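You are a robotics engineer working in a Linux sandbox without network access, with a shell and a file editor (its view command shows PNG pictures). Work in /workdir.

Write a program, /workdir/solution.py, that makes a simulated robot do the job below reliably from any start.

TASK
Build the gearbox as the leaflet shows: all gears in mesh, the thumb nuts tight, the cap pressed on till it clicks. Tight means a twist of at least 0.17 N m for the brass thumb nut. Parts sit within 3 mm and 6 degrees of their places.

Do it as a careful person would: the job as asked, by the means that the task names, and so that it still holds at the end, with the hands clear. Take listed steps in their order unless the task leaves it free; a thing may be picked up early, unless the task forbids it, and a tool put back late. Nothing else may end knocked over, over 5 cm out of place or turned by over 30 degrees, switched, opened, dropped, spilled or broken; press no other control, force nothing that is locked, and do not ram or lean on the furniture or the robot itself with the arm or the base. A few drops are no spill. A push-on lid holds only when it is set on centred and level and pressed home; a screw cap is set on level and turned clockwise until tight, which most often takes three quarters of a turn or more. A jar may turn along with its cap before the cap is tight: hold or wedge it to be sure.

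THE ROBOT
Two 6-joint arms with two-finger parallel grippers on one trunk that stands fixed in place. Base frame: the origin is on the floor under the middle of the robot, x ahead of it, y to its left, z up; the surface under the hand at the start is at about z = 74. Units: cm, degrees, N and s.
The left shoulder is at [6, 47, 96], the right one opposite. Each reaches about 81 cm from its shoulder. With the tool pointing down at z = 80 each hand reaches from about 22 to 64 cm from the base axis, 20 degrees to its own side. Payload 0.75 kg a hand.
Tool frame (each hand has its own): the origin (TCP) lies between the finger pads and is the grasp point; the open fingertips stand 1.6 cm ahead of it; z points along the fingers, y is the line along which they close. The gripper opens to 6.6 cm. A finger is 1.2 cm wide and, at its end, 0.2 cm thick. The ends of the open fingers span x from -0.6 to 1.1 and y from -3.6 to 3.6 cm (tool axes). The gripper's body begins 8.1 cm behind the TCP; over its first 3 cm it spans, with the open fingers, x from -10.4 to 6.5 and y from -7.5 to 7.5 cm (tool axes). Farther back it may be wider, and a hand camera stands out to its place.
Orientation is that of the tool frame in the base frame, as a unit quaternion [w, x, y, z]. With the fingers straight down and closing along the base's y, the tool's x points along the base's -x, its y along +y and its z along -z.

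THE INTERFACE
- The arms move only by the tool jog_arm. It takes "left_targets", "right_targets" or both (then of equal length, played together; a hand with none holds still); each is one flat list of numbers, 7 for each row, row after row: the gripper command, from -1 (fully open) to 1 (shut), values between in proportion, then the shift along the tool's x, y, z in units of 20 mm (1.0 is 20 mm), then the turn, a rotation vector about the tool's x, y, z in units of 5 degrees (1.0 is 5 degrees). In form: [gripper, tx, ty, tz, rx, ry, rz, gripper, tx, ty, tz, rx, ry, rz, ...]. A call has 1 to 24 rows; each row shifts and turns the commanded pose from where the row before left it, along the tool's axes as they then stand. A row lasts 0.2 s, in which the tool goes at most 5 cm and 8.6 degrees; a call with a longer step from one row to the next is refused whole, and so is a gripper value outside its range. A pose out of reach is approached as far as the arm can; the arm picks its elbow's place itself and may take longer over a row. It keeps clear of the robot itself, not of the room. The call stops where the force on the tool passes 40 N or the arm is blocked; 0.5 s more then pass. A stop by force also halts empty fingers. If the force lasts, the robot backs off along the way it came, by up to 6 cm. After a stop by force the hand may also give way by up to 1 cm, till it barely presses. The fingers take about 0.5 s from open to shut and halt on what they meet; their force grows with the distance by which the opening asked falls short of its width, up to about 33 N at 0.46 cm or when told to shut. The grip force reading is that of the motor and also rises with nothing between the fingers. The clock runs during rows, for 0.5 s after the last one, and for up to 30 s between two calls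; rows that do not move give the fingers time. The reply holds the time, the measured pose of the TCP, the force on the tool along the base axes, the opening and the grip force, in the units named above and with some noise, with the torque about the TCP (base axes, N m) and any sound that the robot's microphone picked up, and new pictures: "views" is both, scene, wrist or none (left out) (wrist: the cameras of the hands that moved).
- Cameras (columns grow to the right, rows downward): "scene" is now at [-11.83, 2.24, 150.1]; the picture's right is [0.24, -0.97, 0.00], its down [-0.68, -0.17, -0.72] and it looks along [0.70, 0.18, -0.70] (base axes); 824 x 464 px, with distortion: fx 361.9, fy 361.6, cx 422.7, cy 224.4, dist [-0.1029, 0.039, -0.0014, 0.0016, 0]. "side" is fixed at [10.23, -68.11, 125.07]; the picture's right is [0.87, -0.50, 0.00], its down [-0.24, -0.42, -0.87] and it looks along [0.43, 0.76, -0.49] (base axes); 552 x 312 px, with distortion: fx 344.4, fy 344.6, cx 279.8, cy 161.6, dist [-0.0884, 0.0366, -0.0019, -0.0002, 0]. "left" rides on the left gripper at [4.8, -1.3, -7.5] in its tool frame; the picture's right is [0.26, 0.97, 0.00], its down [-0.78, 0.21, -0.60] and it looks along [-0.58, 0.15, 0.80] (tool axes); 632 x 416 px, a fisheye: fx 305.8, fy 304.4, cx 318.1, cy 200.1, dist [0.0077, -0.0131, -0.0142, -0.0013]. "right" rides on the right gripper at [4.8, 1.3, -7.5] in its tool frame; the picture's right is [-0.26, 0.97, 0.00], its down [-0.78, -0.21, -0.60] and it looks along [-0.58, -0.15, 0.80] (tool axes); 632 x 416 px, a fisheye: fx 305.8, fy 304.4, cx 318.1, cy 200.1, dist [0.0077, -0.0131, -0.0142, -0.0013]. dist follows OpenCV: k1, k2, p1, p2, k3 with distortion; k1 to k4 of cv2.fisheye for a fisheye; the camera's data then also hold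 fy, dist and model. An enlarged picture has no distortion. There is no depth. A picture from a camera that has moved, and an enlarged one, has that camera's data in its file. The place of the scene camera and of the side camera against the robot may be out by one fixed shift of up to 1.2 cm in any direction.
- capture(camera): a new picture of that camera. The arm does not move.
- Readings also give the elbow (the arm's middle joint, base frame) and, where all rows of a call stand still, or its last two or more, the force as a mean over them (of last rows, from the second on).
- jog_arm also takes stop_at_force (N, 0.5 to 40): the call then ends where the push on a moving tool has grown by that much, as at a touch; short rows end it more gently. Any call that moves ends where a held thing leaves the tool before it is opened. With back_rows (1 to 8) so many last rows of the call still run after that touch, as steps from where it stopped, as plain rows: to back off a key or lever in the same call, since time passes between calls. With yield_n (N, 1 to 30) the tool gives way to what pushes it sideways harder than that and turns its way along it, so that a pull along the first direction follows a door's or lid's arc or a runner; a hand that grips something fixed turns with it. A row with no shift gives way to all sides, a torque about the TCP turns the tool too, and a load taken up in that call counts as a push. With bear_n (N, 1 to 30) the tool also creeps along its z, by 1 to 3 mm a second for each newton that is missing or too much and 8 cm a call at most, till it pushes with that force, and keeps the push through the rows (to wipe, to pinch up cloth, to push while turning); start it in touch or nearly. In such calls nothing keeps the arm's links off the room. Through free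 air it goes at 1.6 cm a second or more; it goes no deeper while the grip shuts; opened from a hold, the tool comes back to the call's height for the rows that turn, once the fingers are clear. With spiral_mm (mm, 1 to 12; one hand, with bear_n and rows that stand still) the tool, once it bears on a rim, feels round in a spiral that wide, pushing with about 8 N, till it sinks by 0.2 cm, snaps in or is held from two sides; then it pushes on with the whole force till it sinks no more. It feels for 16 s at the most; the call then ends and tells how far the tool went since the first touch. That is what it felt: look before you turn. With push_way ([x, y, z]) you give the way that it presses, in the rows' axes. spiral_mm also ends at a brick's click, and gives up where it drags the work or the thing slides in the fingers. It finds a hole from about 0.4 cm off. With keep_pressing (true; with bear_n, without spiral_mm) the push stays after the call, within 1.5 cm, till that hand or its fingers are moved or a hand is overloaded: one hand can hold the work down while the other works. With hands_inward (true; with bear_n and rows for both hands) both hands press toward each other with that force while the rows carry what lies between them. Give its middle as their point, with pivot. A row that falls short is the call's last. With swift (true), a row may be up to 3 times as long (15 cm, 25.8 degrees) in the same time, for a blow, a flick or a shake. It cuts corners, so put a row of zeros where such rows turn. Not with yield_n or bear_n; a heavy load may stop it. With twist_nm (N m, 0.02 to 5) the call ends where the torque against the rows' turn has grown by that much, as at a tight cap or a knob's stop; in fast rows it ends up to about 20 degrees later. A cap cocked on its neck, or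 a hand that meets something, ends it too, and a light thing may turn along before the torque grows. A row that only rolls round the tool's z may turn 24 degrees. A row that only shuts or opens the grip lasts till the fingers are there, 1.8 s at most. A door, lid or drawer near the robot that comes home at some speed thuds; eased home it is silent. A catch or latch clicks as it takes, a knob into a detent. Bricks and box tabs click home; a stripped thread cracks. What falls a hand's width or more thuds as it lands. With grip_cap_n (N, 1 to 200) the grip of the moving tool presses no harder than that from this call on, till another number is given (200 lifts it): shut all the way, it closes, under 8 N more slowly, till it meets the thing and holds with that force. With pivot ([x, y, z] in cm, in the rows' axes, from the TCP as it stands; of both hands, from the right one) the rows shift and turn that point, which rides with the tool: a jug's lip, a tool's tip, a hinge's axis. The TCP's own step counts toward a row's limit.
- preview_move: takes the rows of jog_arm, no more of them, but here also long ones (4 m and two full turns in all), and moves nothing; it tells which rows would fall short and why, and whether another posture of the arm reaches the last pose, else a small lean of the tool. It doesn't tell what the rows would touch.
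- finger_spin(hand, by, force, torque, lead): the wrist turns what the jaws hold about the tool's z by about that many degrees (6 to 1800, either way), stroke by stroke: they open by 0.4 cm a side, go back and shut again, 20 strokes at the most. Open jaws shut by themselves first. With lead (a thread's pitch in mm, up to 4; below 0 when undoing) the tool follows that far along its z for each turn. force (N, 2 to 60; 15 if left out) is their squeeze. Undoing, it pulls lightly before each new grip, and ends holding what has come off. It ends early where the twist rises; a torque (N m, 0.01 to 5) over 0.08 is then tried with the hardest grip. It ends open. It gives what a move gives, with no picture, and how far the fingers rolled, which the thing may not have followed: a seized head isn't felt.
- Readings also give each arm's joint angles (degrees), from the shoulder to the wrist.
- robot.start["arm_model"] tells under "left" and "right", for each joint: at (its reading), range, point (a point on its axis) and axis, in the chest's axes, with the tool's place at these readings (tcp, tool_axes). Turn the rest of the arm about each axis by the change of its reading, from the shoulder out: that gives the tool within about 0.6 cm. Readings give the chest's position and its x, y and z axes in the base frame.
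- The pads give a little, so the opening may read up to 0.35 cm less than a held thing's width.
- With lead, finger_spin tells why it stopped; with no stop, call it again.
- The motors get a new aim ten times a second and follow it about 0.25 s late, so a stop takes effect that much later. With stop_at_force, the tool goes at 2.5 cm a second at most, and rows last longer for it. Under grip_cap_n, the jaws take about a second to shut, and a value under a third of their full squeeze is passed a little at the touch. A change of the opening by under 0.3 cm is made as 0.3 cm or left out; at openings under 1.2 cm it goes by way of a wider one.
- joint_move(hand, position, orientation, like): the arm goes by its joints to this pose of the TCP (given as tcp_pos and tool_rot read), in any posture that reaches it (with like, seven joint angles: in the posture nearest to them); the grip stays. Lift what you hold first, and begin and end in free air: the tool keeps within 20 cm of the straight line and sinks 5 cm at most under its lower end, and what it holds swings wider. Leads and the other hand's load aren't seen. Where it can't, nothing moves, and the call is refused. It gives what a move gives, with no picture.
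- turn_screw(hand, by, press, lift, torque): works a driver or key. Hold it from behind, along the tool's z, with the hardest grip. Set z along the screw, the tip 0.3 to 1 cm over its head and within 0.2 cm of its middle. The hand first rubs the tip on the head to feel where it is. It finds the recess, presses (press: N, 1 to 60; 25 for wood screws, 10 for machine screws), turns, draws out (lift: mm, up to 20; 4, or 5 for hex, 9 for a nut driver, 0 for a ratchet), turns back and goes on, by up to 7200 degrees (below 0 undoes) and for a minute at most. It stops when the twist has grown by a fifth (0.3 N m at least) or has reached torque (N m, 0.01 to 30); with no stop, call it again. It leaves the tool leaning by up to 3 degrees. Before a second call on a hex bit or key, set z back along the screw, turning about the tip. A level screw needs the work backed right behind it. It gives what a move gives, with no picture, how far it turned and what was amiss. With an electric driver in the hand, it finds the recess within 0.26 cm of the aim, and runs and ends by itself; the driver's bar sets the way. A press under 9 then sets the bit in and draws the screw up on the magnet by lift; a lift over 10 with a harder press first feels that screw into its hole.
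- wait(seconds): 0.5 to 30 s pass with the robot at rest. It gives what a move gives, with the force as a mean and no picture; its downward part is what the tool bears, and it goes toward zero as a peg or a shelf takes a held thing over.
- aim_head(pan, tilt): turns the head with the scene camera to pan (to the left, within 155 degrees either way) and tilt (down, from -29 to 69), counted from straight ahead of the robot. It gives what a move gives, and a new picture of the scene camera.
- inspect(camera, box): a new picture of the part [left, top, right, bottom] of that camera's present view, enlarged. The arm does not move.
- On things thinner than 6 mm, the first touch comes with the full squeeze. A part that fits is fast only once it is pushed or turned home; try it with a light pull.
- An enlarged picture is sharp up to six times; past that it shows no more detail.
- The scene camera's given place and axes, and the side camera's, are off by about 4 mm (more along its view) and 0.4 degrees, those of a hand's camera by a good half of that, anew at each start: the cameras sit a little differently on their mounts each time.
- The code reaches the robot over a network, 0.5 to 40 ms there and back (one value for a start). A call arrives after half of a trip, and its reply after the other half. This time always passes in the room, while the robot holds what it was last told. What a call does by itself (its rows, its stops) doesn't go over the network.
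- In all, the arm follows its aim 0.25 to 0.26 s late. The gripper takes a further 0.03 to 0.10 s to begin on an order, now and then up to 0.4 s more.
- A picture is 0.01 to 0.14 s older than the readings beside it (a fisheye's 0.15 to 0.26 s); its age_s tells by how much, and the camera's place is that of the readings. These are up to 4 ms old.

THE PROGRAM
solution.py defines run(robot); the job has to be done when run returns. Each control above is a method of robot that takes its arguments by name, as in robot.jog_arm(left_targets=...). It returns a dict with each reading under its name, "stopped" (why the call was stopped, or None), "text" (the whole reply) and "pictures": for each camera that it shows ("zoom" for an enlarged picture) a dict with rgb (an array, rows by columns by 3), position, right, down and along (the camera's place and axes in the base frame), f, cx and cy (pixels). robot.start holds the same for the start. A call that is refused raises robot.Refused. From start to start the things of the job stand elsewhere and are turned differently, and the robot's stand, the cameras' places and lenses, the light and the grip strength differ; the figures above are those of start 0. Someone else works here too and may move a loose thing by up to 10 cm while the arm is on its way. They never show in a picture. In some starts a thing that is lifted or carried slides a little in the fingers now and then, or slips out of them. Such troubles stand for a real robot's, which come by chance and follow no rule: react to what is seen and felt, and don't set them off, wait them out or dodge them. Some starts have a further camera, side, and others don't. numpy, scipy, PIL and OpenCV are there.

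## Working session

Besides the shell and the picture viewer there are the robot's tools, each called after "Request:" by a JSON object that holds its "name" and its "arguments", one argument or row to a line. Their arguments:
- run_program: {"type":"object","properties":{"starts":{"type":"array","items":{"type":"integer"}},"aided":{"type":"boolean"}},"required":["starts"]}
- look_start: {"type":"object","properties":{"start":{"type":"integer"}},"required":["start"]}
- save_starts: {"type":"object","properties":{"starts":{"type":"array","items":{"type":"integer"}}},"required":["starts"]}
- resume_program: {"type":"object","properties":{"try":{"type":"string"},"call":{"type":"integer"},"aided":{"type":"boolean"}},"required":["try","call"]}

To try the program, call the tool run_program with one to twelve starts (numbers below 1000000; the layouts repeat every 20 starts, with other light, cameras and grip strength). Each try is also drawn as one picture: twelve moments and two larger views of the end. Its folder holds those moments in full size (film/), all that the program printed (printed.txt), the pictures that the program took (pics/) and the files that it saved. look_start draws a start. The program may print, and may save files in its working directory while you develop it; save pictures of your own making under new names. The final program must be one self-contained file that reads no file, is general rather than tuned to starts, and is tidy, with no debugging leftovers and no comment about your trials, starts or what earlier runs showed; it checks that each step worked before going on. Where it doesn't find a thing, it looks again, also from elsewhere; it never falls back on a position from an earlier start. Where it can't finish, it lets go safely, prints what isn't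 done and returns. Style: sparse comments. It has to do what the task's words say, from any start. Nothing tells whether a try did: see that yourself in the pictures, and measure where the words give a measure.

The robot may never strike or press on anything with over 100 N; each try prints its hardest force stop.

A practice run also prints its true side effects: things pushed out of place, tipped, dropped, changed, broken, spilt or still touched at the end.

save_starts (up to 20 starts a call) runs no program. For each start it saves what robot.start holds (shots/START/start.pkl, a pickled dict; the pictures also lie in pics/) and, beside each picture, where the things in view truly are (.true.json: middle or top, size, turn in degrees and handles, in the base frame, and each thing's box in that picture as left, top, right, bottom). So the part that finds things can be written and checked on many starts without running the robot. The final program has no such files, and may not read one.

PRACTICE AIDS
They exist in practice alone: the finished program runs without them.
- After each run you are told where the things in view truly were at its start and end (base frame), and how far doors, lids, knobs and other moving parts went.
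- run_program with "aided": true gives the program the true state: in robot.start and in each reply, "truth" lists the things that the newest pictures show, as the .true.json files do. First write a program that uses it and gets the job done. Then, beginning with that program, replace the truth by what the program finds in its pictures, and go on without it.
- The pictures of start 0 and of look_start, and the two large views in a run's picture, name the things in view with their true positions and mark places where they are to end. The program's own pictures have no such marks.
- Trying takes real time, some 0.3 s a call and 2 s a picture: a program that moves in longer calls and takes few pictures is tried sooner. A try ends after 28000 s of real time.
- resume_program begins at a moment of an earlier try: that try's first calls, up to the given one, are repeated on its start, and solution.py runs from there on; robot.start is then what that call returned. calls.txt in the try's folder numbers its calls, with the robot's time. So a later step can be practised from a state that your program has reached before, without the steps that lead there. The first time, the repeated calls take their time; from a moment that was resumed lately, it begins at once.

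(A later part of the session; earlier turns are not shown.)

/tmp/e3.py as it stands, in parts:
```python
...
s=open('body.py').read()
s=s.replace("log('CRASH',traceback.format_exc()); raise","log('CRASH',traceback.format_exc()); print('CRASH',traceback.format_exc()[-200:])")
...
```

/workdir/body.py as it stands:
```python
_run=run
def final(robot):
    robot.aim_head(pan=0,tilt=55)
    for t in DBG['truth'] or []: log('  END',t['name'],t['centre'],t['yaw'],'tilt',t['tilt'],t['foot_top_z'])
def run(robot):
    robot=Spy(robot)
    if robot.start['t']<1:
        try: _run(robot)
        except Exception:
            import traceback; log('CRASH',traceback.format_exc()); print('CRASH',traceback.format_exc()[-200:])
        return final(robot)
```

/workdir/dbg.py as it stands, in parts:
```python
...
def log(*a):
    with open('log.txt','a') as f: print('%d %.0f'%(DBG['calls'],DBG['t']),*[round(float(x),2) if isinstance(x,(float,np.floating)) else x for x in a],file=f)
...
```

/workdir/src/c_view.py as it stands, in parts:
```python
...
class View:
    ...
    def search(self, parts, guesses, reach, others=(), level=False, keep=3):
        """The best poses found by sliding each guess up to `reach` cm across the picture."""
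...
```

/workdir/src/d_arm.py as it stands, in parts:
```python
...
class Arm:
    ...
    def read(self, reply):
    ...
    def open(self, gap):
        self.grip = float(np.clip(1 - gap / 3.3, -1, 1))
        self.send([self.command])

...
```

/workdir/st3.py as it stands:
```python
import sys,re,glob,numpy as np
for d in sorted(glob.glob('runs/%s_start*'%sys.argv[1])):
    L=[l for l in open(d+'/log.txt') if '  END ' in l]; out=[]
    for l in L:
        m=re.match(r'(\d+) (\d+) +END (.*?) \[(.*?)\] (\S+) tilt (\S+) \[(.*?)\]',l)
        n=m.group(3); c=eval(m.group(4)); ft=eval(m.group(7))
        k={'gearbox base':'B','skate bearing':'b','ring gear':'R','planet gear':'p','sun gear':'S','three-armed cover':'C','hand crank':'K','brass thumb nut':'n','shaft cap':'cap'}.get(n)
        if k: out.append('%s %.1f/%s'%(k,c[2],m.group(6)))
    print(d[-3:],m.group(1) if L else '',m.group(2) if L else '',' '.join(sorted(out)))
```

View /workdir/v/m.png

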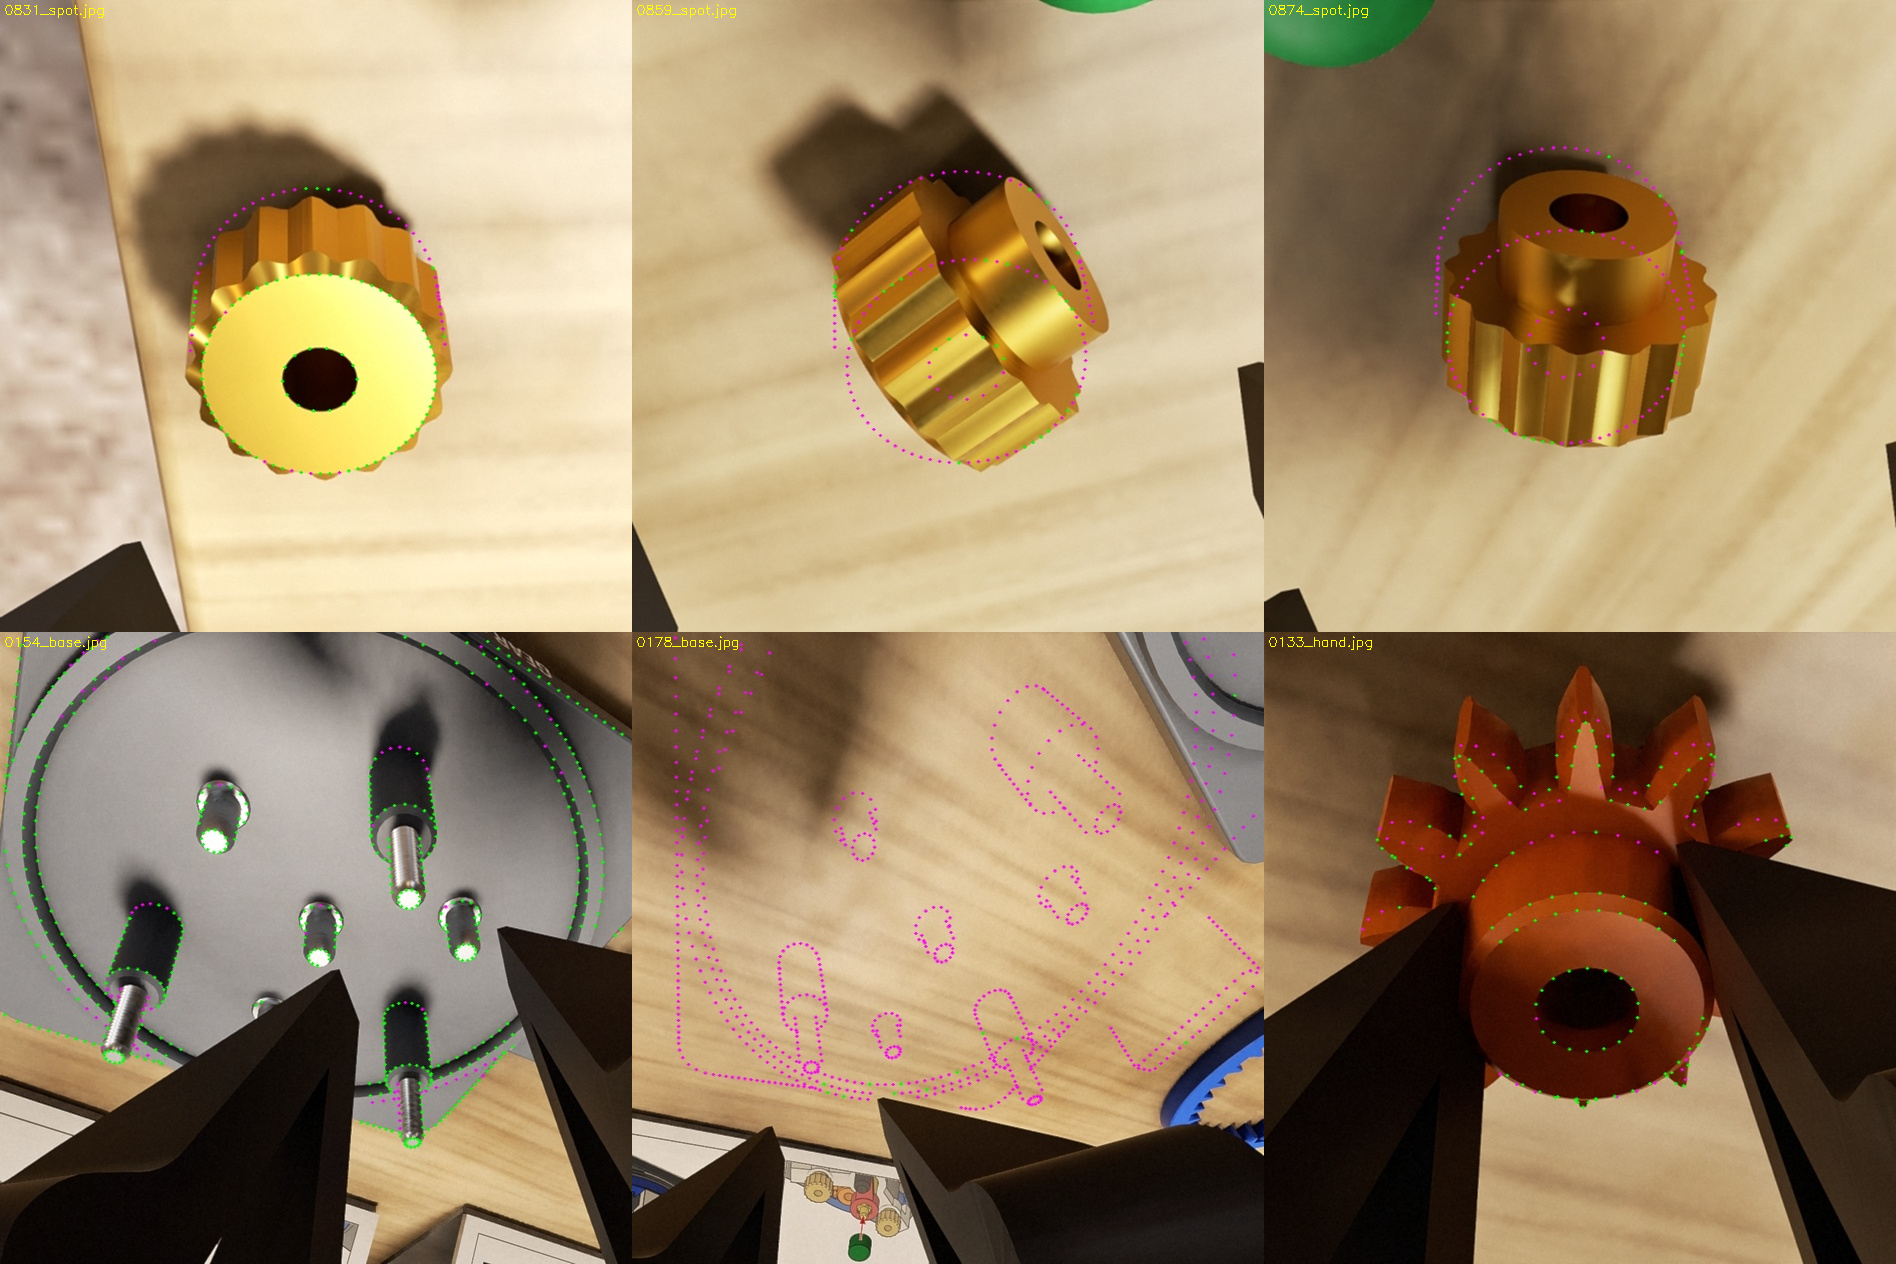

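```bash
cd /workdir; grep -n "SETBACK\|STUCK\|passed its limit" runs/043_start1{88,93,98,99}/log.txt | cut -c1-150; for a in "193 limit" "193 left.the.tool" "188 turned.in"; do set -- $a; n=$(grep -m1 "SETBACK.*$2" runs/043_start$1/log.txt | cut -d' ' -f1); echo "== $a $n"; awk -v a=$((n-22)) -v b=$((n+16)) '$1>=a && $1<=b' runs/043_start$1/log.txt | cut -c1-150 | grep -v "line\|station" ; done
```

```text
runs/043_start188/log.txt:318:447 465   STOPPED jog_arm stopped in row 2 (right hand): the force on the tool passed its limit at 40 N (the readings ar
runs/043_start188/log.txt:612:769 777 SETBACK the sun has turned in the fingers
runs/043_start193/log.txt:487:622 634   STOPPED jog_arm stopped in row 1 (left hand): the force on the tool passed its limit at 40 N (the readings are
runs/043_start193/log.txt:488:622 634 SETBACK stopped in row 1 (left hand): the force on the tool passed its limit at 40 N (the readings are from afte
runs/043_start193/log.txt:685:913 1009 SETBACK stopped in row 8 (right hand): the held thing left the tool; the commanded pose is now the measured one
runs/043_start198/log.txt:665:899 1034 SETBACK the fingers lost the nut
runs/043_start198/log.txt:695:941 1090 SETBACK the fingers do not get down
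runs/043_start199/log.txt:698:966 1231 SETBACK stopped in row 1 (left hand): the held thing left the tool; the commanded pose is now the measured one
== 193 limit 622
600 614  base 0.62 [ 0.02 -0.    0.11]
600 614  measure ring 0.84 [ 0.03  0.    0.   -0.   -0.03 -0.08]
603 618  dip [ 0.1   0.01 -0.27]
604 619    lower 0.0 [ 1.21 -1.02 10.93] [-11.9, 19.0, 7.0]
605 620    lower 3.0 [ 1.9  -2.03 10.45] [8.0, -11.2, 12.1]
606 621    lower 6.0 [ 1.72 -0.16  7.48] [10.6, -15.8, 13.5]
607 622    lower 6.0 [ 2.01 -0.47  7.02] [8.2, -10.4, 20.0]
607 622  NOT IN
611 625  hand planet 0.57 2.06 [-0.3   0.02 -0.14 -0.72 -8.39 -1.34]
613 626  base 0.61 [ 0.02  0.07 -0.02]
613 626  measure ring 0.84 [ 0.01  0.   -0.01 -0.1  -0.08 -0.05]
622 634   STOPPED jog_arm stopped in row 1 (left hand): the force on the tool passed its limit at 40 N (the readings are from after the stop); the com
622 634 SETBACK stopped in row 1 (left hand): the force on the tool passed its limit at 40 N (the readings are from after the stop); the commanded pos
625 638  travel left [47.05 13.89 78.88] level 78.9
628 642  hand planet 0.59 2.04 [ 0.01  0.05  0.48 -1.54 -0.59 -0.4 ]
631 646  travel left [ 20.  40. 105.] level 92.1
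== 193 left.the.tool 913
910 1002  twist 0.02 [0.   0.12 0.11 0.11 0.13 0.11 0.06 0.08 0.09 0.1  0.14 0.04 0.11 0.11 0.06 0.11] 2.23 32.7 [34.45 -1.58 81.04] [0.4, 1.1, 3.5]
913 1009   STOPPED jog_arm stopped in row 8 (right hand): the held thing left the tool; the commanded pose is now the measured one
913 1009 SETBACK stopped in row 8 (right hand): the held thing left the tool; the commanded pose is now the measured one
915 1012  travel left [ 20.  40. 105.] level 83.6
920 1020  travel right [ 20. -40. 105.] level 88.3
929 1026  find_base 0.36 0.64 [-1.53  0.91  0.    0.   -0.01 -3.64] [-1.55  0.86  0.   -0.   -0.02 -8.48]
929 1026 survey [('crank', [33.2, 16.3]), ('cap', [40.3, 18.1]), ('nut', [37.2, -17.1]), ('nut', [44.8, -20.0])]
929 1026  travel right [33.62 -0.23 85.68] level 85.7
== 188 turned.in 769
747 758  gap 1.76 [-1.78  0.45 -2.17]
748 759  travel left [38.41  2.99 83.98] level 86.6
751 762  hand sun 0.64 1.76 [-0.03 -0.    0.04  0.17 -0.14  0.08]
753 763  base 0.57 [-0.02 -0.03 -0.26]
753 763  measure planet 0.78 [-0.03 -0.   -0.   -0.24 -0.19  0.1 ]
753 763  measure planet 0.7 [-0.01  0.01 -0.01  0.02 -0.18  0.13]
753 763  measure planet 0.67 [-0.    0.    0.   -0.1  -0.52  0.31]
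763 773  dip [-1.37 -3.49  3.9 ]
763 773  NOT IN
767 775  hand sun 0.72 1.78 [ -1.13   0.13  -0.19  -1.7  -17.25  -4.02]
769 777  base 0.65 [0.05 0.01 0.19]
769 777  measure planet 0.81 [-0.    0.   -0.   -0.14  0.06 -0.11]
769 777  measure planet 0.68 [ 0.    0.01 -0.    0.06  0.12  0.46]
769 777  measure planet 0.61 [-0.01 -0.02  0.    0.7  -0.72  0.93]
769 777 SETBACK the sun has turned in the fingers
772 782  travel left [44.2  16.85 80.92] level 86.9
775 786  hand sun 0.66 1.76 [-0.   -0.01  0.01  0.21  0.01  0.1 ]
776 787    lower 0.0 [ 1.31  0.05 14.83] [3.9, -1.7, 3.7]
777 788    lower 0.0 [0.56 0.42 8.69] [1.3, -1.2, 3.4]
778 789    lower 0.0 [-0.6   1.33  0.73] [-2.2, 1.6, 8.8]
781 792  travel left [ 20.  40. 105.] level 84.6
```

```bash
cd /workdir; n=$(grep -m1 "SETBACK.*lost" runs/043_start198/log.txt | cut -d' ' -f1); awk -v a=$((n-45)) -v b=$((n+95)) '$1>=a && $1<=b' runs/043_start198/log.txt | cut -c1-150 | grep -v "line\|station\|lower\|TRUE" | head -60; python3 st3.py 043 | cut -c1-230
```

```text
854 970  stroke 1658.58 2.22 0.08 [36.75  4.28 81.31] [-1.8, -2.5, 14.1]
856 976  stroke 1539.58 2.22 0.09 [36.76  4.29 81.33] [-0.3, -2.4, 13.0]
858 980  stroke 1420.58 2.26 0.04 [36.79  4.28 81.32] [-0.8, -1.4, 14.3]
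860 984  stroke 1301.58 2.26 0.03 [36.84  4.28 81.32] [-1.2, -1.5, 14.1]
862 989  stroke 1182.58 2.22 0.09 [36.67  4.31 81.32] [-0.1, -2.3, 13.1]
864 992  stroke 1063.58 2.26 0.09 [36.75  4.26 81.34] [-1.5, -2.1, 14.9]
866 997  stroke 944.58 2.26 0.02 [36.68  4.28 81.3 ] [-1.2, -1.0, 15.1]
868 1000  stroke 825.58 2.26 0.08 [36.74  4.27 81.3 ] [-1.0, -2.3, 13.3]
870 1005  stroke 706.58 2.22 0.02 [36.7   4.29 81.3 ] [-1.1, -1.9, 14.1]
872 1010  stroke 587.58 2.22 0.06 [36.73  4.27 81.3 ] [-1.1, -1.0, 14.2]
874 1013   STOPPED jog_arm stopped in row 5 (left hand): the torque grew by the amount asked; the commanded pose is now the measured one
897 1031  twist -0.01 [ 0.    0.01 -0.    0.03  0.02  0.02  0.04  0.08  0.07  0.05  0.04  0.09  0.07  0.09  0.08  0.09] 0.0 26.4 [36.34  3.94 81.27] [
899 1034 SETBACK the fingers lost the nut
901 1037  travel right [ 20. -40. 105.] level 82.8
906 1046  travel left [ 20.  40. 105.] level 87.2
915 1052  find_base 0.61 0.61 [-0.19  1.17  0.    0.   -0.   -3.1 ] [-0.19  1.17  0.    0.01 -0.   -3.07]
915 1052 survey [('crank', [43.8, 16.8]), ('cap', [35.2, 14.0]), ('nut', [37.6, -23.9])]
915 1052  travel left [36.8   5.45 85.93] level 85.9
918 1063  base 0.54 [ 0.09 -0.03  0.36]
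918 1063  measure nut 0.54 [ 0.03  0.02  0.05 -0.19  0.21 -0.  ]
918 1063  place nut [-3.62  2.13  4.75] 0.28
920 1066  base 0.54 [ 0.01 -0.05  0.  ]
920 1066  measure nut 0.53 [ 0.03  0.02  0.05 -0.27  0.2  -0.  ]
920 1066  place nut [-3.61  2.12  4.75] 0.34
920 1066 STEADY 3.85 left (-160, -41) [42.59 -1.76 76.59] 46.0 [66.62 41.58 12.15]
920 1066  travel left [36.74  5.51 85.51] level 85.3
923 1074  base 0.51 [ 0.01  0.02 -0.05]
930 1081  dip [-0.39  1.13 -3.41]
941 1090  dip [ 0.76 -1.88  5.05]
941 1090 SETBACK the fingers do not get down
944 1093  travel left [ 20.  40. 105.] level 86.6
953 1099  find_base 0.61 0.61 [-0.02  0.06  0.    0.01 -0.01 -0.17] [-0.02  0.06  0.    0.01 -0.01 -0.17]
953 1099 survey [('crank', [43.9, 16.8]), ('cap', [35.3, 14.1]), ('nut', [37.7, -24.0])]
953 1099  travel left [37.03  5.63 85.08] level 85.1
956 1110  base 0.54 [-0.01 -0.03  0.35]
956 1110  measure nut 0.66 [ 0.01  0.01  0.14 -0.46  0.09 -0.  ]
956 1110  place nut [-3.63  2.11  4.84] 0.47
958 1112  base 0.54 [ 0.02  0.   -0.04]
958 1112  measure nut 0.64 [ 0.01  0.02  0.19 -0.38 -0.15 -0.  ]
958 1112  place nut [-3.64  2.12  4.89] 0.41
958 1112 STEADY 5.45 left (-160, -41) [42.63 -1.76 76.54] 46.0 [66.62 41.57 12.15]
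958 1112  travel left [36.75  5.48 85.46] level 84.8
961 1122  base 0.51 [ 0.02  0.05 -0.46]
968 1129  dip [-0.34  0.71 -0.97]
969 1130  gap 2.26 [-0.33  0.6  -1.03]
971 1134  travel right [46.11 -6.67 83.41] level 83.4
978 1143  dip [0.23 1.92 0.66]
984 1150   STOPPED jog_arm stopped in row 2 (left hand): the torque grew by the amount asked; the commanded pose is now the measured one
180 1062 1302 B 76.9/0 C 77.6/0 K 82.2/4 R 75.8/0 S 78.9/3 b 75.7/0 b 75.7/0 b 75.7/1 b 75.7/3 cap 82.4/3 n 79.5/0 n 79.5/0 n 79.5/0 p 76.5/0 p 76.5/0 p 76.5/3
181 274 356 B 76.9/0 C 75.1/0 K 75.7/0 R 74.6/0 S 77.6/0 b 75.5/0 b 75.5/0 b 75.5/0 b 75.5/0 cap 74.7/0 n 74.8/0 n 74.8/0 n 74.8/0 p 75.1/0 p 75.1/0 p 75.1/0
183 1192 1455 B 76.9/0 C 77.6/0 K 82.3/2 R 75.8/0 S 78.9/0 b 75.6/0 b 75.6/0 b 75.7/3 b 75.7/4 cap 82.4/0 n 79.5/0 n 79.5/0 n 79.5/0 p 76.4/0 p 76.5/3 p 76.5/4
184 955 1188 B 76.9/0 C 77.6/0 K 75.7/0 R 75.8/0 S 78.9/0 b 75.6/0 b 75.6/0 b 75.7/1 b 75.7/3 cap 74.7/0 n 75.2/90 n 79.5/0 n 79.5/0 p 76.4/0 p 76.5/1 p 76.5/3
188 1343 1601 B 76.9/0 C 77.6/0 K 82.4/1 R 75.8/0 S 78.9/2 b 75.6/0 b 75.7/1 b 75.7/2 b 75.8/5 cap 82.4/2 n 79.5/0 n 79.5/0 n 79.5/0 p 76.4/0 p 76.5/1 p 76.6/5
189 1025 1252 B 76.9/0 C 77.6/0 K 82.3/1 R 75.8/0 S 78.9/0 b 75.6/0 b 75.7/0 b 75.7/1 b 75.7/1 cap 82.4/0 n 79.5/0 n 79.5/0 n 79.5/0 p 76.5/0 p 76.5/1 p 76.5/1
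192 1120 1428 B 76.9/0 C 77.6/0 K 82.2/4 R 75.8/0 S 78.9/3 b 75.6/0 b 75.7/0 b 75.7/1 b 75.7/1 cap 82.4/3 n 79.5/0 n 79.5/0 n 79.5/0 p 76.5/0 p 76.5/1 p 76.5/1
193 1290 1572 B 76.9/0 C 77.6/0 K 82.3/3 R 75.8/0 S 78.9/1 b 75.6/0 b 75.7/0 b 75.7/0 b 75.7/1 cap 82.4/1 n 79.5/0 n 79.5/0 n 79.5/0 p 76.4/0 p 76.5/0 p 76.5/0
196 1118 1352 B 76.9/0 C 77.6/0 K 82.3/3 R 75.8/0 S 78.9/2 b 75.6/0 b 75.7/0 b 75.7/1 b 75.7/3 cap 82.4/2 n 79.5/0 n 79.5/0 n 79.5/0 p 76.5/0 p 76.5/1 p 76.5/3
197 1044 1325 B 76.9/0 C 77.6/0 K 82.3/2 R 75.8/0 S 78.9/0 b 75.6/0 b 75.6/0 b 75.7/0 b 75.7/0 cap 82.4/0 n 79.5/0 n 79.5/0 n 79.5/0 p 76.4/0 p 76.5/0 p 76.5/0
198 1217 1472 B 76.9/0 C 77.6/0 K 82.3/3 R 75.8/0 S 78.9/1 b 75.6/0 b 75.7/1 b 75.7/1 b 75.7/1 cap 82.4/1 n 79.5/0 n 79.5/0 n 79.5/0 p 76.4/0 p 76.5/1 p 76.5/1
199 1118 1432 B 76.9/0 C 77.6/0 K 82.2/5 R 75.8/0 S 78.9/3 b 75.7/0 b 75.7/0 b 75.7/1 b 75.7/3 cap 82.4/3 n 79.5/0 n 79.5/0 n 79.5/0 p 76.5/0 p 76.5/0 p 76.5/1
```

```bash
cd /workdir; python3 - <<'E'
import glob,re,numpy as np
rows=[]
for d in sorted(glob.glob('runs/04[023]_*')):
    L=open(d+'/log.txt').read().split('\n'); seq=[]; seqs=[]
    for l in L:
        if 'PICK' in l and seq: seqs.append(seq); seq=[]
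        m=re.search(r'place bearing \[(.*?)\] (\S+)',l)
        if m: p=np.array(m.group(1).split(),float); seq.append((round(p[2]-1.33,2),round(float(m.group(2)),1)))
    end=[int(re.search(r'tilt (\d+)',l).group(1)) for l in L if 'END skate' in l]
    if len(seqs)>=4 and end and max(end)<9:
        print(d[5:8],d[-3:],'true',sorted(end),'| meas',sorted(s[-1][1] for s in seqs),'|',[s for s in seqs if s[-1][1]>2.3 or len(s)>2])
E
```

```text
040 139 true [1, 1, 1, 2] | meas [0.1, 0.2, 0.2, 0.6] | [[(np.float64(1.02), 14.6), (np.float64(1.07), 15.2), (np.float64(1.08), 15.3), (np.float64(0.78), 0.7), (np.float64(-0.02), 0.1)]]
040 140 true [0, 0, 1, 1] | meas [0.3, 0.3, 0.5, 0.9] | [[(np.float64(0.8), 6.2), (np.float64(0.86), 0.3), (np.float64(0.02), 0.5)]]
040 141 true [0, 1, 1, 3] | meas [0.2, 0.2, 0.3, 1.0] | []
040 142 true [0, 1, 1, 2] | meas [0.3, 0.4, 0.6, 1.0] | [[(np.float64(1.0), 12.7), (np.float64(0.91), 9.4), (np.float64(-0.01), 0.4)], [(np.float64(0.92), 1.4), (np.float64(0.95), 13.1), (np.float64(-0.04), 0.3)]]
040 143 true [1, 1, 1, 1] | meas [0.1, 0.5, 0.5, 0.7] | []
040 144 true [0, 1, 2, 3] | meas [0.3, 0.3, 0.7, 1.0] | [[(np.float64(0.94), 0.7), (np.float64(0.48), 0.4), (np.float64(0.03), 0.3)]]
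040 145 true [0, 0, 0, 0] | meas [0.4, 0.8, 1.0, 1.1] | []
040 153 true [0, 0, 0, 1] | meas [0.0, 0.2, 0.4, 0.5] | []
040 155 true [0, 0, 1, 4] | meas [0.2, 0.4, 0.5, 1.4] | [[(np.float64(0.89), 1.0), (np.float64(0.74), 13.8), (np.float64(-0.12), 0.2)], [(np.float64(0.66), 0.5), (np.float64(0.65), 0.5), (np.float64(-0.16), 0.5)], [(np.float64(0.76), 1.3), (np.float64(0.75), 1.5), (np.float64(-0.21), 0.4)]]
040 156 true [0, 0, 1, 2] | meas [0.2, 0.4, 0.6, 1.0] | []
040 157 true [0, 0, 1, 1] | meas [0.2, 0.5, 0.5, 1.0] | [[(np.float64(0.85), 4.3), (np.float64(0.82), 9.2), (np.float64(-0.08), 0.5)]]
040 158 true [1, 2, 4, 4] | meas [0.2, 0.3, 0.3, 0.5] | [[(np.float64(0.89), 12.5), (np.float64(0.91), 9.5), (np.float64(0.89), 12.5), (np.float64(0.83), 12.6), (np.float64(0.9), 9.6), (np.float64(0.0), 0.5)]]
042 162 true [0, 0, 0, 1] | meas [0.6, 0.6, 0.8, 0.8] | [[(np.float64(0.83), 1.5), (np.float64(0.76), 10.0), (np.float64(0.77), 11.2), (np.float64(-0.14), 0.8)]]
042 165 true [0, 0, 1, 1] | meas [0.4, 0.6, 0.7, 1.1] | [[(np.float64(0.84), 0.9), (np.float64(0.71), 8.8), (np.float64(-0.1), 0.4)]]
042 166 true [0, 1, 1, 2] | meas [0.4, 0.8, 0.8, 1.1] | [[(np.float64(0.74), 5.9), (np.float64(0.68), 10.6), (np.float64(-0.09), 0.4)]]
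042 167 true [0, 0, 0, 1] | meas [0.4, 0.6, 0.7, 1.0] | []
042 169 true [0, 0, 0, 0] | meas [0.4, 0.5, 1.0, 1.3] | []
042 170 true [0, 0, 1, 2] | meas [0.2, 0.4, 0.4, 0.6] | []
042 171 true [0, 0, 1, 3] | meas [0.4, 0.4, 0.4, 0.8] | []
042 174 true [0, 0, 0, 1] | meas [0.3, 0.3, 0.4, 0.6] | [[(np.float64(0.93), 2.2), (np.float64(0.81), 8.8), (np.float64(0.8), 8.6), (np.float64(-0.06), 0.6)]]
042 175 true [0, 1, 1, 2] | meas [0.1, 0.6, 0.8, 1.0] | []
043 180 true [0, 0, 1, 3] | meas [0.1, 0.1, 0.2, 0.3] | [[(np.float64(1.01), 15.1), (np.float64(0.99), 16.1), (np.float64(-0.04), 0.1)]]
043 183 true [0, 0, 3, 4] | meas [0.4, 0.5, 0.5, 0.6] | []
043 184 true [0, 0, 1, 3] | meas [0.1, 0.6, 0.8, 4.5] | [[(np.float64(0.97), 16.8), (np.float64(0.09), 4.5)]]
043 188 true [0, 1, 2, 5] | meas [0.2, 0.5, 0.5, 0.5] | [[(np.float64(0.83), 0.3), (np.float64(0.39), 0.3), (np.float64(0.19), 0.4), (np.float64(0.11), 0.5)]]
043 189 true [0, 0, 1, 1] | meas [0.1, 0.3, 0.8, 1.2] | [[(np.float64(0.97), 11.5), (np.float64(0.9), 13.7), (np.float64(0.01), 0.1)], [(np.float64(0.69), 0.8), (np.float64(0.65), 0.8), (np.float64(-0.1), 0.3)]]
043 192 true [0, 0, 1, 1] | meas [0.1, 0.5, 0.5, 0.9] | []
043 193 true [0, 0, 0, 1] | meas [0.4, 0.4, 0.4, 0.7] | [[(np.float64(0.7), 10.8), (np.float64(0.82), 0.3), (np.float64(-0.06), 0.4)]]
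043 196 true [0, 0, 1, 3] | meas [0.4, 0.4, 0.6, 0.8] | [[(np.float64(0.8), 0.8), (np.float64(0.8), 0.8), (np.float64(-0.07), 0.4)], [(np.float64(0.58), 0.5), (np.float64(0.48), 0.6), (np.float64(-0.05), 0.6)]]
043 197 true [0, 0, 0, 0] | meas [0.7, 0.7, 0.9, 1.3] | []
043 198 true [0, 1, 1, 1] | meas [0.2, 0.3, 0.3, 0.3] | [[(np.float64(0.85), 0.8), (np.float64(0.18), 0.7), (np.float64(0.01), 0.3)]]
043 199 true [0, 0, 1, 3] | meas [0.1, 0.2, 0.3, 0.9] | []
```

```bash
cd /workdir && wc -l src/*.py dbg.py body.py && cat mk0.sh && cat src/a_geom.py src/b_parts.py
```

```text
  193 src/a_geom.py
  105 src/b_parts.py
  179 src/c_view.py
  300 src/d_arm.py
  100 src/e_table.py
   68 src/f_rig.py
  429 src/g_bench.py
  499 src/h_job.py
   53 dbg.py
   11 body.py
 1937 total
cat src/*.py dbg.py body.py > solution.py
"""Builds the planetary gearbox: bearings, ring, planets, sun, cover, thumb nuts, crank, cap.

Units are cm, degrees and N. A pose is a 4 x 4 matrix; a part's origin is the middle of its foot.
"""
from collections import namedtuple
from contextlib import suppress
from functools import lru_cache
from itertools import product

import cv2
import numpy as np
from scipy.spatial import ConvexHull, cKDTree
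from scipy.spatial.transform import Rotation

X, Y, Z = np.eye(3)
TIP = 1.6
Fit = namedtuple('Fit', 'T support information')


def rot(v):
    return cv2.Rodrigues(np.radians(np.asarray(v, float)))[0]


def rotvec(R):
    return np.degrees(Rotation.from_matrix(R[:3, :3]).as_rotvec())


def pose(p=(0, 0, 0), R=None, yaw=0.0):
    T = np.eye(4)
    T[:3, :3] = rot(Z * yaw) if R is None else R
    T[:3, 3] = p
    return T


def inv(T):
    return pose(-T[:3, :3].T @ T[:3, 3], T[:3, :3].T)


def apply(T, P):
    return np.asarray(P, float) @ T[:3, :3].T + T[:3, 3]


def nudge(d):
    return pose(d[:3], rot(d[3:]))


def offset(T):
    return np.r_[T[:3, 3], rotvec(T)]


def difference(A, B):
    """The shift and turn from B to A, along the base's axes."""
    return np.r_[A[:3, 3] - B[:3, 3], rotvec(A[:3, :3] @ B[:3, :3].T)]


def yaw_of(T):
    return np.degrees(np.arctan2(T[1, 0] - T[0, 1], T[0, 0] + T[1, 1]))


def tilt_of(T):
    return np.degrees(np.arccos(np.clip(T[2, 2], -1, 1)))


def wrap(a, period=360.0):
    return (a + period / 2) % period - period / 2


def heading(a):
    return np.array([np.cos(np.radians(a)), np.sin(np.radians(a)), 0.0])


def bearing_of(v):
    return np.degrees(np.arctan2(v[1], v[0]))


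def norm(v):
    return float(np.linalg.norm(v))


def polar(r, a):
    a = np.radians(a)
    return np.stack([r * np.cos(a), r * np.sin(a)], -1)


def circle(r, centre=(0, 0), n=36):
    return polar(r, np.arange(n) * 360 / n) + centre[:2]


def box(x0, x1, y0, y1):
    return np.array([[x0, y0], [x1, y0], [x1, y1], [x0, y1]], float)


def repeated(points, n):
    return np.vstack([np.asarray(points, float) @ rot(Z * 360 * k / n)[:2, :2].T for k in range(n)])


def mirrored(half):
    """An outline's half at y <= 0, followed by its mirror image."""
    half = np.asarray(half, float)
    return np.vstack([half, half[::-1] * [1, -1]])


class Layer:
    """Outlines (the first is the outer one) drawn out from z0 to z1.

    `edges` names those that show in pictures: top, bottom, sides."""
    CELL = 0.025

    def __init__(self, z0, z1, edges, *outlines):
        self.z0, self.z1, self.edges, self.outlines = z0, z1, edges, outlines
        self.corner = outlines[0].min(0) - 4 * self.CELL
        w, h = ((outlines[0].max(0) - self.corner) / self.CELL + 5).astype(int)
        grid = np.zeros((h, w), np.uint8)
        cv2.fillPoly(grid, [np.int32((o - self.corner) / self.CELL * 16) for o in outlines], 1, shift=4)
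        self.grid = cv2.erode(grid, np.ones((3, 3), np.uint8)) > 0

    def hides(self, P, eye):
        d = eye - P
        dz = np.where(np.abs(d[:, 2]) < 1e-6, 1e-6, d[:, 2])
        a, b = (self.z0 + 0.015 - P[:, 2]) / dz, (self.z1 - 0.015 - P[:, 2]) / dz
        lo, hi = np.maximum(np.minimum(a, b), 0), np.minimum(np.maximum(a, b), 1)
        hidden = np.zeros(len(P), bool)
        k = np.nonzero(hi > lo)[0]
        t = lo[k, None] + (hi - lo)[k, None] * np.linspace(0, 1, 14)
        cell = np.rint((P[k, None, :2] + t[..., None] * d[k, None, :2] - self.corner) / self.CELL).astype(int)
        h, w = self.grid.shape
        hidden[k] = self.grid[cell[..., 1].clip(0, h - 1), cell[..., 0].clip(0, w - 1)].any(1)
        return hidden


class Shape:
    """A rigid thing made of layers, with points and tangents along the edges of all but the first `blank` ones."""

    def __init__(self, step, *layers, blank=0):
        self.step, self.layers, self.drawn = step, layers, layers[blank:]
        self.height = max(layer.z1 for layer in layers)
        middle, self.radius = cv2.minEnclosingCircle(np.float32(np.vstack([layer.outlines[0] for layer in layers])))
        self.middle = np.r_[middle, 0]
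        points, tangents = [np.zeros((0, 3))], [np.zeros((0, 3))]
        for layer in self.drawn:
            for outline in layer.outlines:
                d = np.roll(outline, -1, 0) - outline
                length = np.hypot(*d.T)
                n = np.maximum(1, np.rint(length / step)).astype(int)
                i = np.repeat(np.arange(len(outline)), n)
                share = (np.arange(len(i)) - np.repeat(np.cumsum(n) - n, n) + 0.5) / n[i]
                for letter, z in (('t', layer.z1), ('b', layer.z0)):
                    if letter in layer.edges:
                        points.append(np.c_[outline[i] + share[:, None] * d[i], np.full(len(i), z)])
                        tangents.append(np.c_[d[i] / length[i, None], np.zeros(len(i))])
        self.points, self.tangents = np.vstack(points), np.vstack(tangents)

    def edges(self, eye):
        points, tangents = [self.points], [self.tangents]
        for layer in self.drawn:
            if 's' in layer.edges:
                outline = layer.outlines[0]
                d, e = np.roll(outline, -1, 0) - outline, eye[:2] - outline
                facing = d[:, 0] * e[:, 1] - d[:, 1] * e[:, 0] < 0
                n = max(2, int((layer.z1 - layer.z0) / self.step))
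                z = layer.z0 + (layer.z1 - layer.z0) * (np.arange(n) + 0.5) / n
                for corner in outline[facing != np.roll(facing, 1)]:
                    points.append(np.c_[np.tile(corner, (n, 1)), z])
                    tangents.append(np.tile(Z, (n, 1)))
        return np.vstack(points), np.vstack(tangents)

    def hides(self, P, eye):
        hidden = np.zeros(len(P), bool)
        for layer in self.layers:
            hidden |= layer.hides(P, eye)
        return hidden


class Solid:
    """The convex hull of some corners."""

    def __init__(self, corners):
        self.corners, self.hull = np.asarray(corners, float), ConvexHull(corners)
        self.planes = self.hull.equations

    def distance(self, P):
        return (P @ self.planes[:, :3].T + self.planes[:, 3]).max(1)

    def edges(self, eye):
        facing = self.planes[:, :3] @ eye + self.planes[:, 3] > 0
        ends = np.array([self.corners[np.delete(self.hull.simplices[i], k)] for i in np.nonzero(facing)[0]
                         for k in range(3) if not facing[self.hull.neighbors[i, k]]])
        d = ends[:, 1] - ends[:, 0]
        share = np.linspace(0.04, 0.96, 24)[:, None, None]
        return (ends[:, 0] + share * d).reshape(-1, 3), np.tile(d / np.linalg.norm(d, axis=1)[:, None], (24, 1))

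    def hides(self, P, eye):
        return P[:, 2] < TIP - 3.5


def gear_layers():
    full = repeated(mirrored([(1.41, -0.24), (1.8, -0.235), (2.07, -0.065)]), 12)
    roof = repeated(mirrored([(1.41, -0.147), (1.8, -0.1), (2.07, -0.038)]), 12)
    return Layer(0.1, 1.0, 't', full), Layer(1.0, 1.2, 't', roof)


def base_shape():
    plate = repeated(polar(1.18, np.linspace(0, 90, 6)) + 6.105, 4)
    layers = [Layer(0.2, 1.2, 't', plate), Layer(1.2, 1.4, 'b', circle(7.155, n=120), circle(6.65, n=120)),
              Layer(1.4, 1.61, 't', circle(7.155, n=120), circle(6.78, n=120)),
              Layer(0, 3.41, 'ts', box(-10.03, -9.18, -1.96, 1.96)), Layer(0, 1.2, '', box(-9.18, -7, -1.96, 1.96))]
    for p in PINS:
        layers += [Layer(1.2, 1.33, 't', circle(0.535, p, 14)), Layer(1.33, 2.5, 's', circle(0.38, p, 24)),
                   Layer(2.5, 2.75, 't', circle(0.265, p, 12))]
    for p in STUDS:
        layers += [Layer(1.2, 3.68, 'tbs', circle(0.645, p, 20)), Layer(3.68, 5.72, 's', circle(0.3, p, 24)),
                   Layer(5.72, 5.82, 't', circle(0.2, p, 12))]
    return Shape(0.25, *layers)


def bearing_shape():
    return Shape(0.12, Layer(0, 0.7, 'ts', circle(1.08), circle(0.445, n=18)),
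                 Layer(0.69, 0.7, 't', circle(0.935), circle(0.62, n=24)))


def ring_shape():
    def teeth(root, tip):
        return repeated([(5.745, -root), (5.167, -tip), (5.167, tip), (5.745, root)], 36)
    return Shape(0.3, Layer(0, 0.95, '', circle(6.6, n=120), teeth(0.34, 0.1)),
                 Layer(0.95, 1.19, 't', circle(6.528, n=120), teeth(0.196, 0.063)))


def planet_shape():
    return Shape(0.16, *gear_layers(), Layer(1.2, 2.2, 'tbs', circle(1.104)),
                 Layer(2.2, 2.3, 't', circle(1.005), circle(0.448, n=18)))


def sun_shape():
    return Shape(0.16, *gear_layers(), Layer(1.2, 5.4, 'tbs', circle(0.95)), Layer(5.4, 6.25, 'tbs', circle(0.75, n=6)),
                 Layer(6.25, 6.4, 't', circle(0.618, n=6)), Layer(6.4, 7.1, 'ts', circle(0.403, n=16)),
                 Layer(7.1, 7.2, 't', circle(0.302, n=16)))


def cover_shape():
    arm = np.vstack([polar(1.81, np.linspace(-55, -25.9, 4)), polar(1.112, np.linspace(-134.7, -45.3, 7)) + (4.2, 0),
                     [(6.6, -0.79)]])
    outline = repeated(mirrored(arm), 3)
    holes = [circle(0.341, p, 12) for p in polar(4.2, np.array([0, 120, 240]))]
    legs = [Layer(0, 1.31, 'bs', leg) for leg in repeated(box(5.82, 6.6, -0.79, 0.79), 3).reshape(3, 4, 2)]
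    return Shape(0.25, Layer(1.31, 1.5, 'b', outline), Layer(1.5, 2.2, 't', outline, circle(1.03, n=24), *holes), *legs)


def nut_shape():
    return Shape(0.12, Layer(0.35, 1.45, 'bs', circle(1.15)), Layer(1.45, 1.6, 't', circle(1.045), circle(0.341, n=14)))


def crank_shape():
    arm = mirrored([(1.07, -0.74), (5.45, -0.74), (5.8, -0.364)])
    return Shape(0.2, Layer(0, 0.2, 'b', circle(1.303)), Layer(0.2, 0.95, 'ts', circle(1.303), circle(0.768, n=6)),
                 Layer(0, 0.89, 't', arm), Layer(1.6, 2.9, 's', circle(0.74, (5, 0), 24)),
                 Layer(2.9, 3.29, 't', circle(0.507, (5, 0), 18)))


def cap_shape():
    return Shape(0.12, Layer(0, 1.21, 'tbs', circle(1.003)), Layer(1.21, 1.4, '', circle(0.3, n=8)))


def fingers(gap, length=4.5):
    """The two tapering fingers, from their tips back, in the tool's axes."""
    return [Solid([(x, side * (gap / 2 + y), TIP - h) for h in (0, length) for x in (-0.18 - 0.365 * h, 0.83 + 0.183 * h)
                   for y in (0.1 * h, 0.14 + 0.48 * h)]) for side in (1, -1)]


def block(xs, ys, zs):
    return Solid([(x, y, z) for x in xs for y in ys for z in zs])


def knuckles(gap):
    """The fingers' thick roots."""
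    return [Solid([(x, side * (gap / 2 + y), TIP - h) for h, xs, ys in (
        (4.5, (-1.85, 1.7), (0.45, 2.3)), (5.6, (-2.3, 2.0), (0.55, 2.6)), (6.6, (-2.7, 3.0), (0.65, 2.6)),
        (9.2, (-2.9, 3.0), (0.7, 2.6))) for x in xs for y in ys]) for side in (1, -1)]


PINS = np.vstack([(0, 0), polar(3.6, np.array([90, 210, 330]))])
STUDS = polar(4.2, np.array([30, 150, 270]))
SHAPES = dict(base=base_shape(), bearing=bearing_shape(), ring=ring_shape(), planet=planet_shape(), sun=sun_shape(),
              cover=cover_shape(), nut=nut_shape(), crank=crank_shape(), cap=cap_shape())
SHAFT = Shape(0.06, *SHAPES['sun'].layers[3:])
LANDMARKS = dict(SHAPES, **{kind: Shape(SHAPES[kind].step, *SHAPES[kind].layers, blank=blank)
                            for kind, blank in dict(ring=2, planet=3, sun=7, nut=1, crank=5, cap=2).items()})
PERIODS = dict(base=360, bearing=0, ring=10, planet=30, sun=60, cover=120, nut=0, crank=360, cap=0)
PALM = [block((-2.8, 3.3), (-7.5, 7.5), (-7.6, -11)), block((3.3, 6.5), (-2.3, 2.3), (-7.2, -10)),
        block((-11.5, 0), (-3, 3), (-9.8, -16)), block((-5, 5), (-5, 5), (-11, -24))]


def alone(kind):
    return [(SHAPES[kind], np.eye(4))]


@lru_cache(None)
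def hand_solids(gap):
    return fingers(gap) + knuckles(gap) + PALM
```

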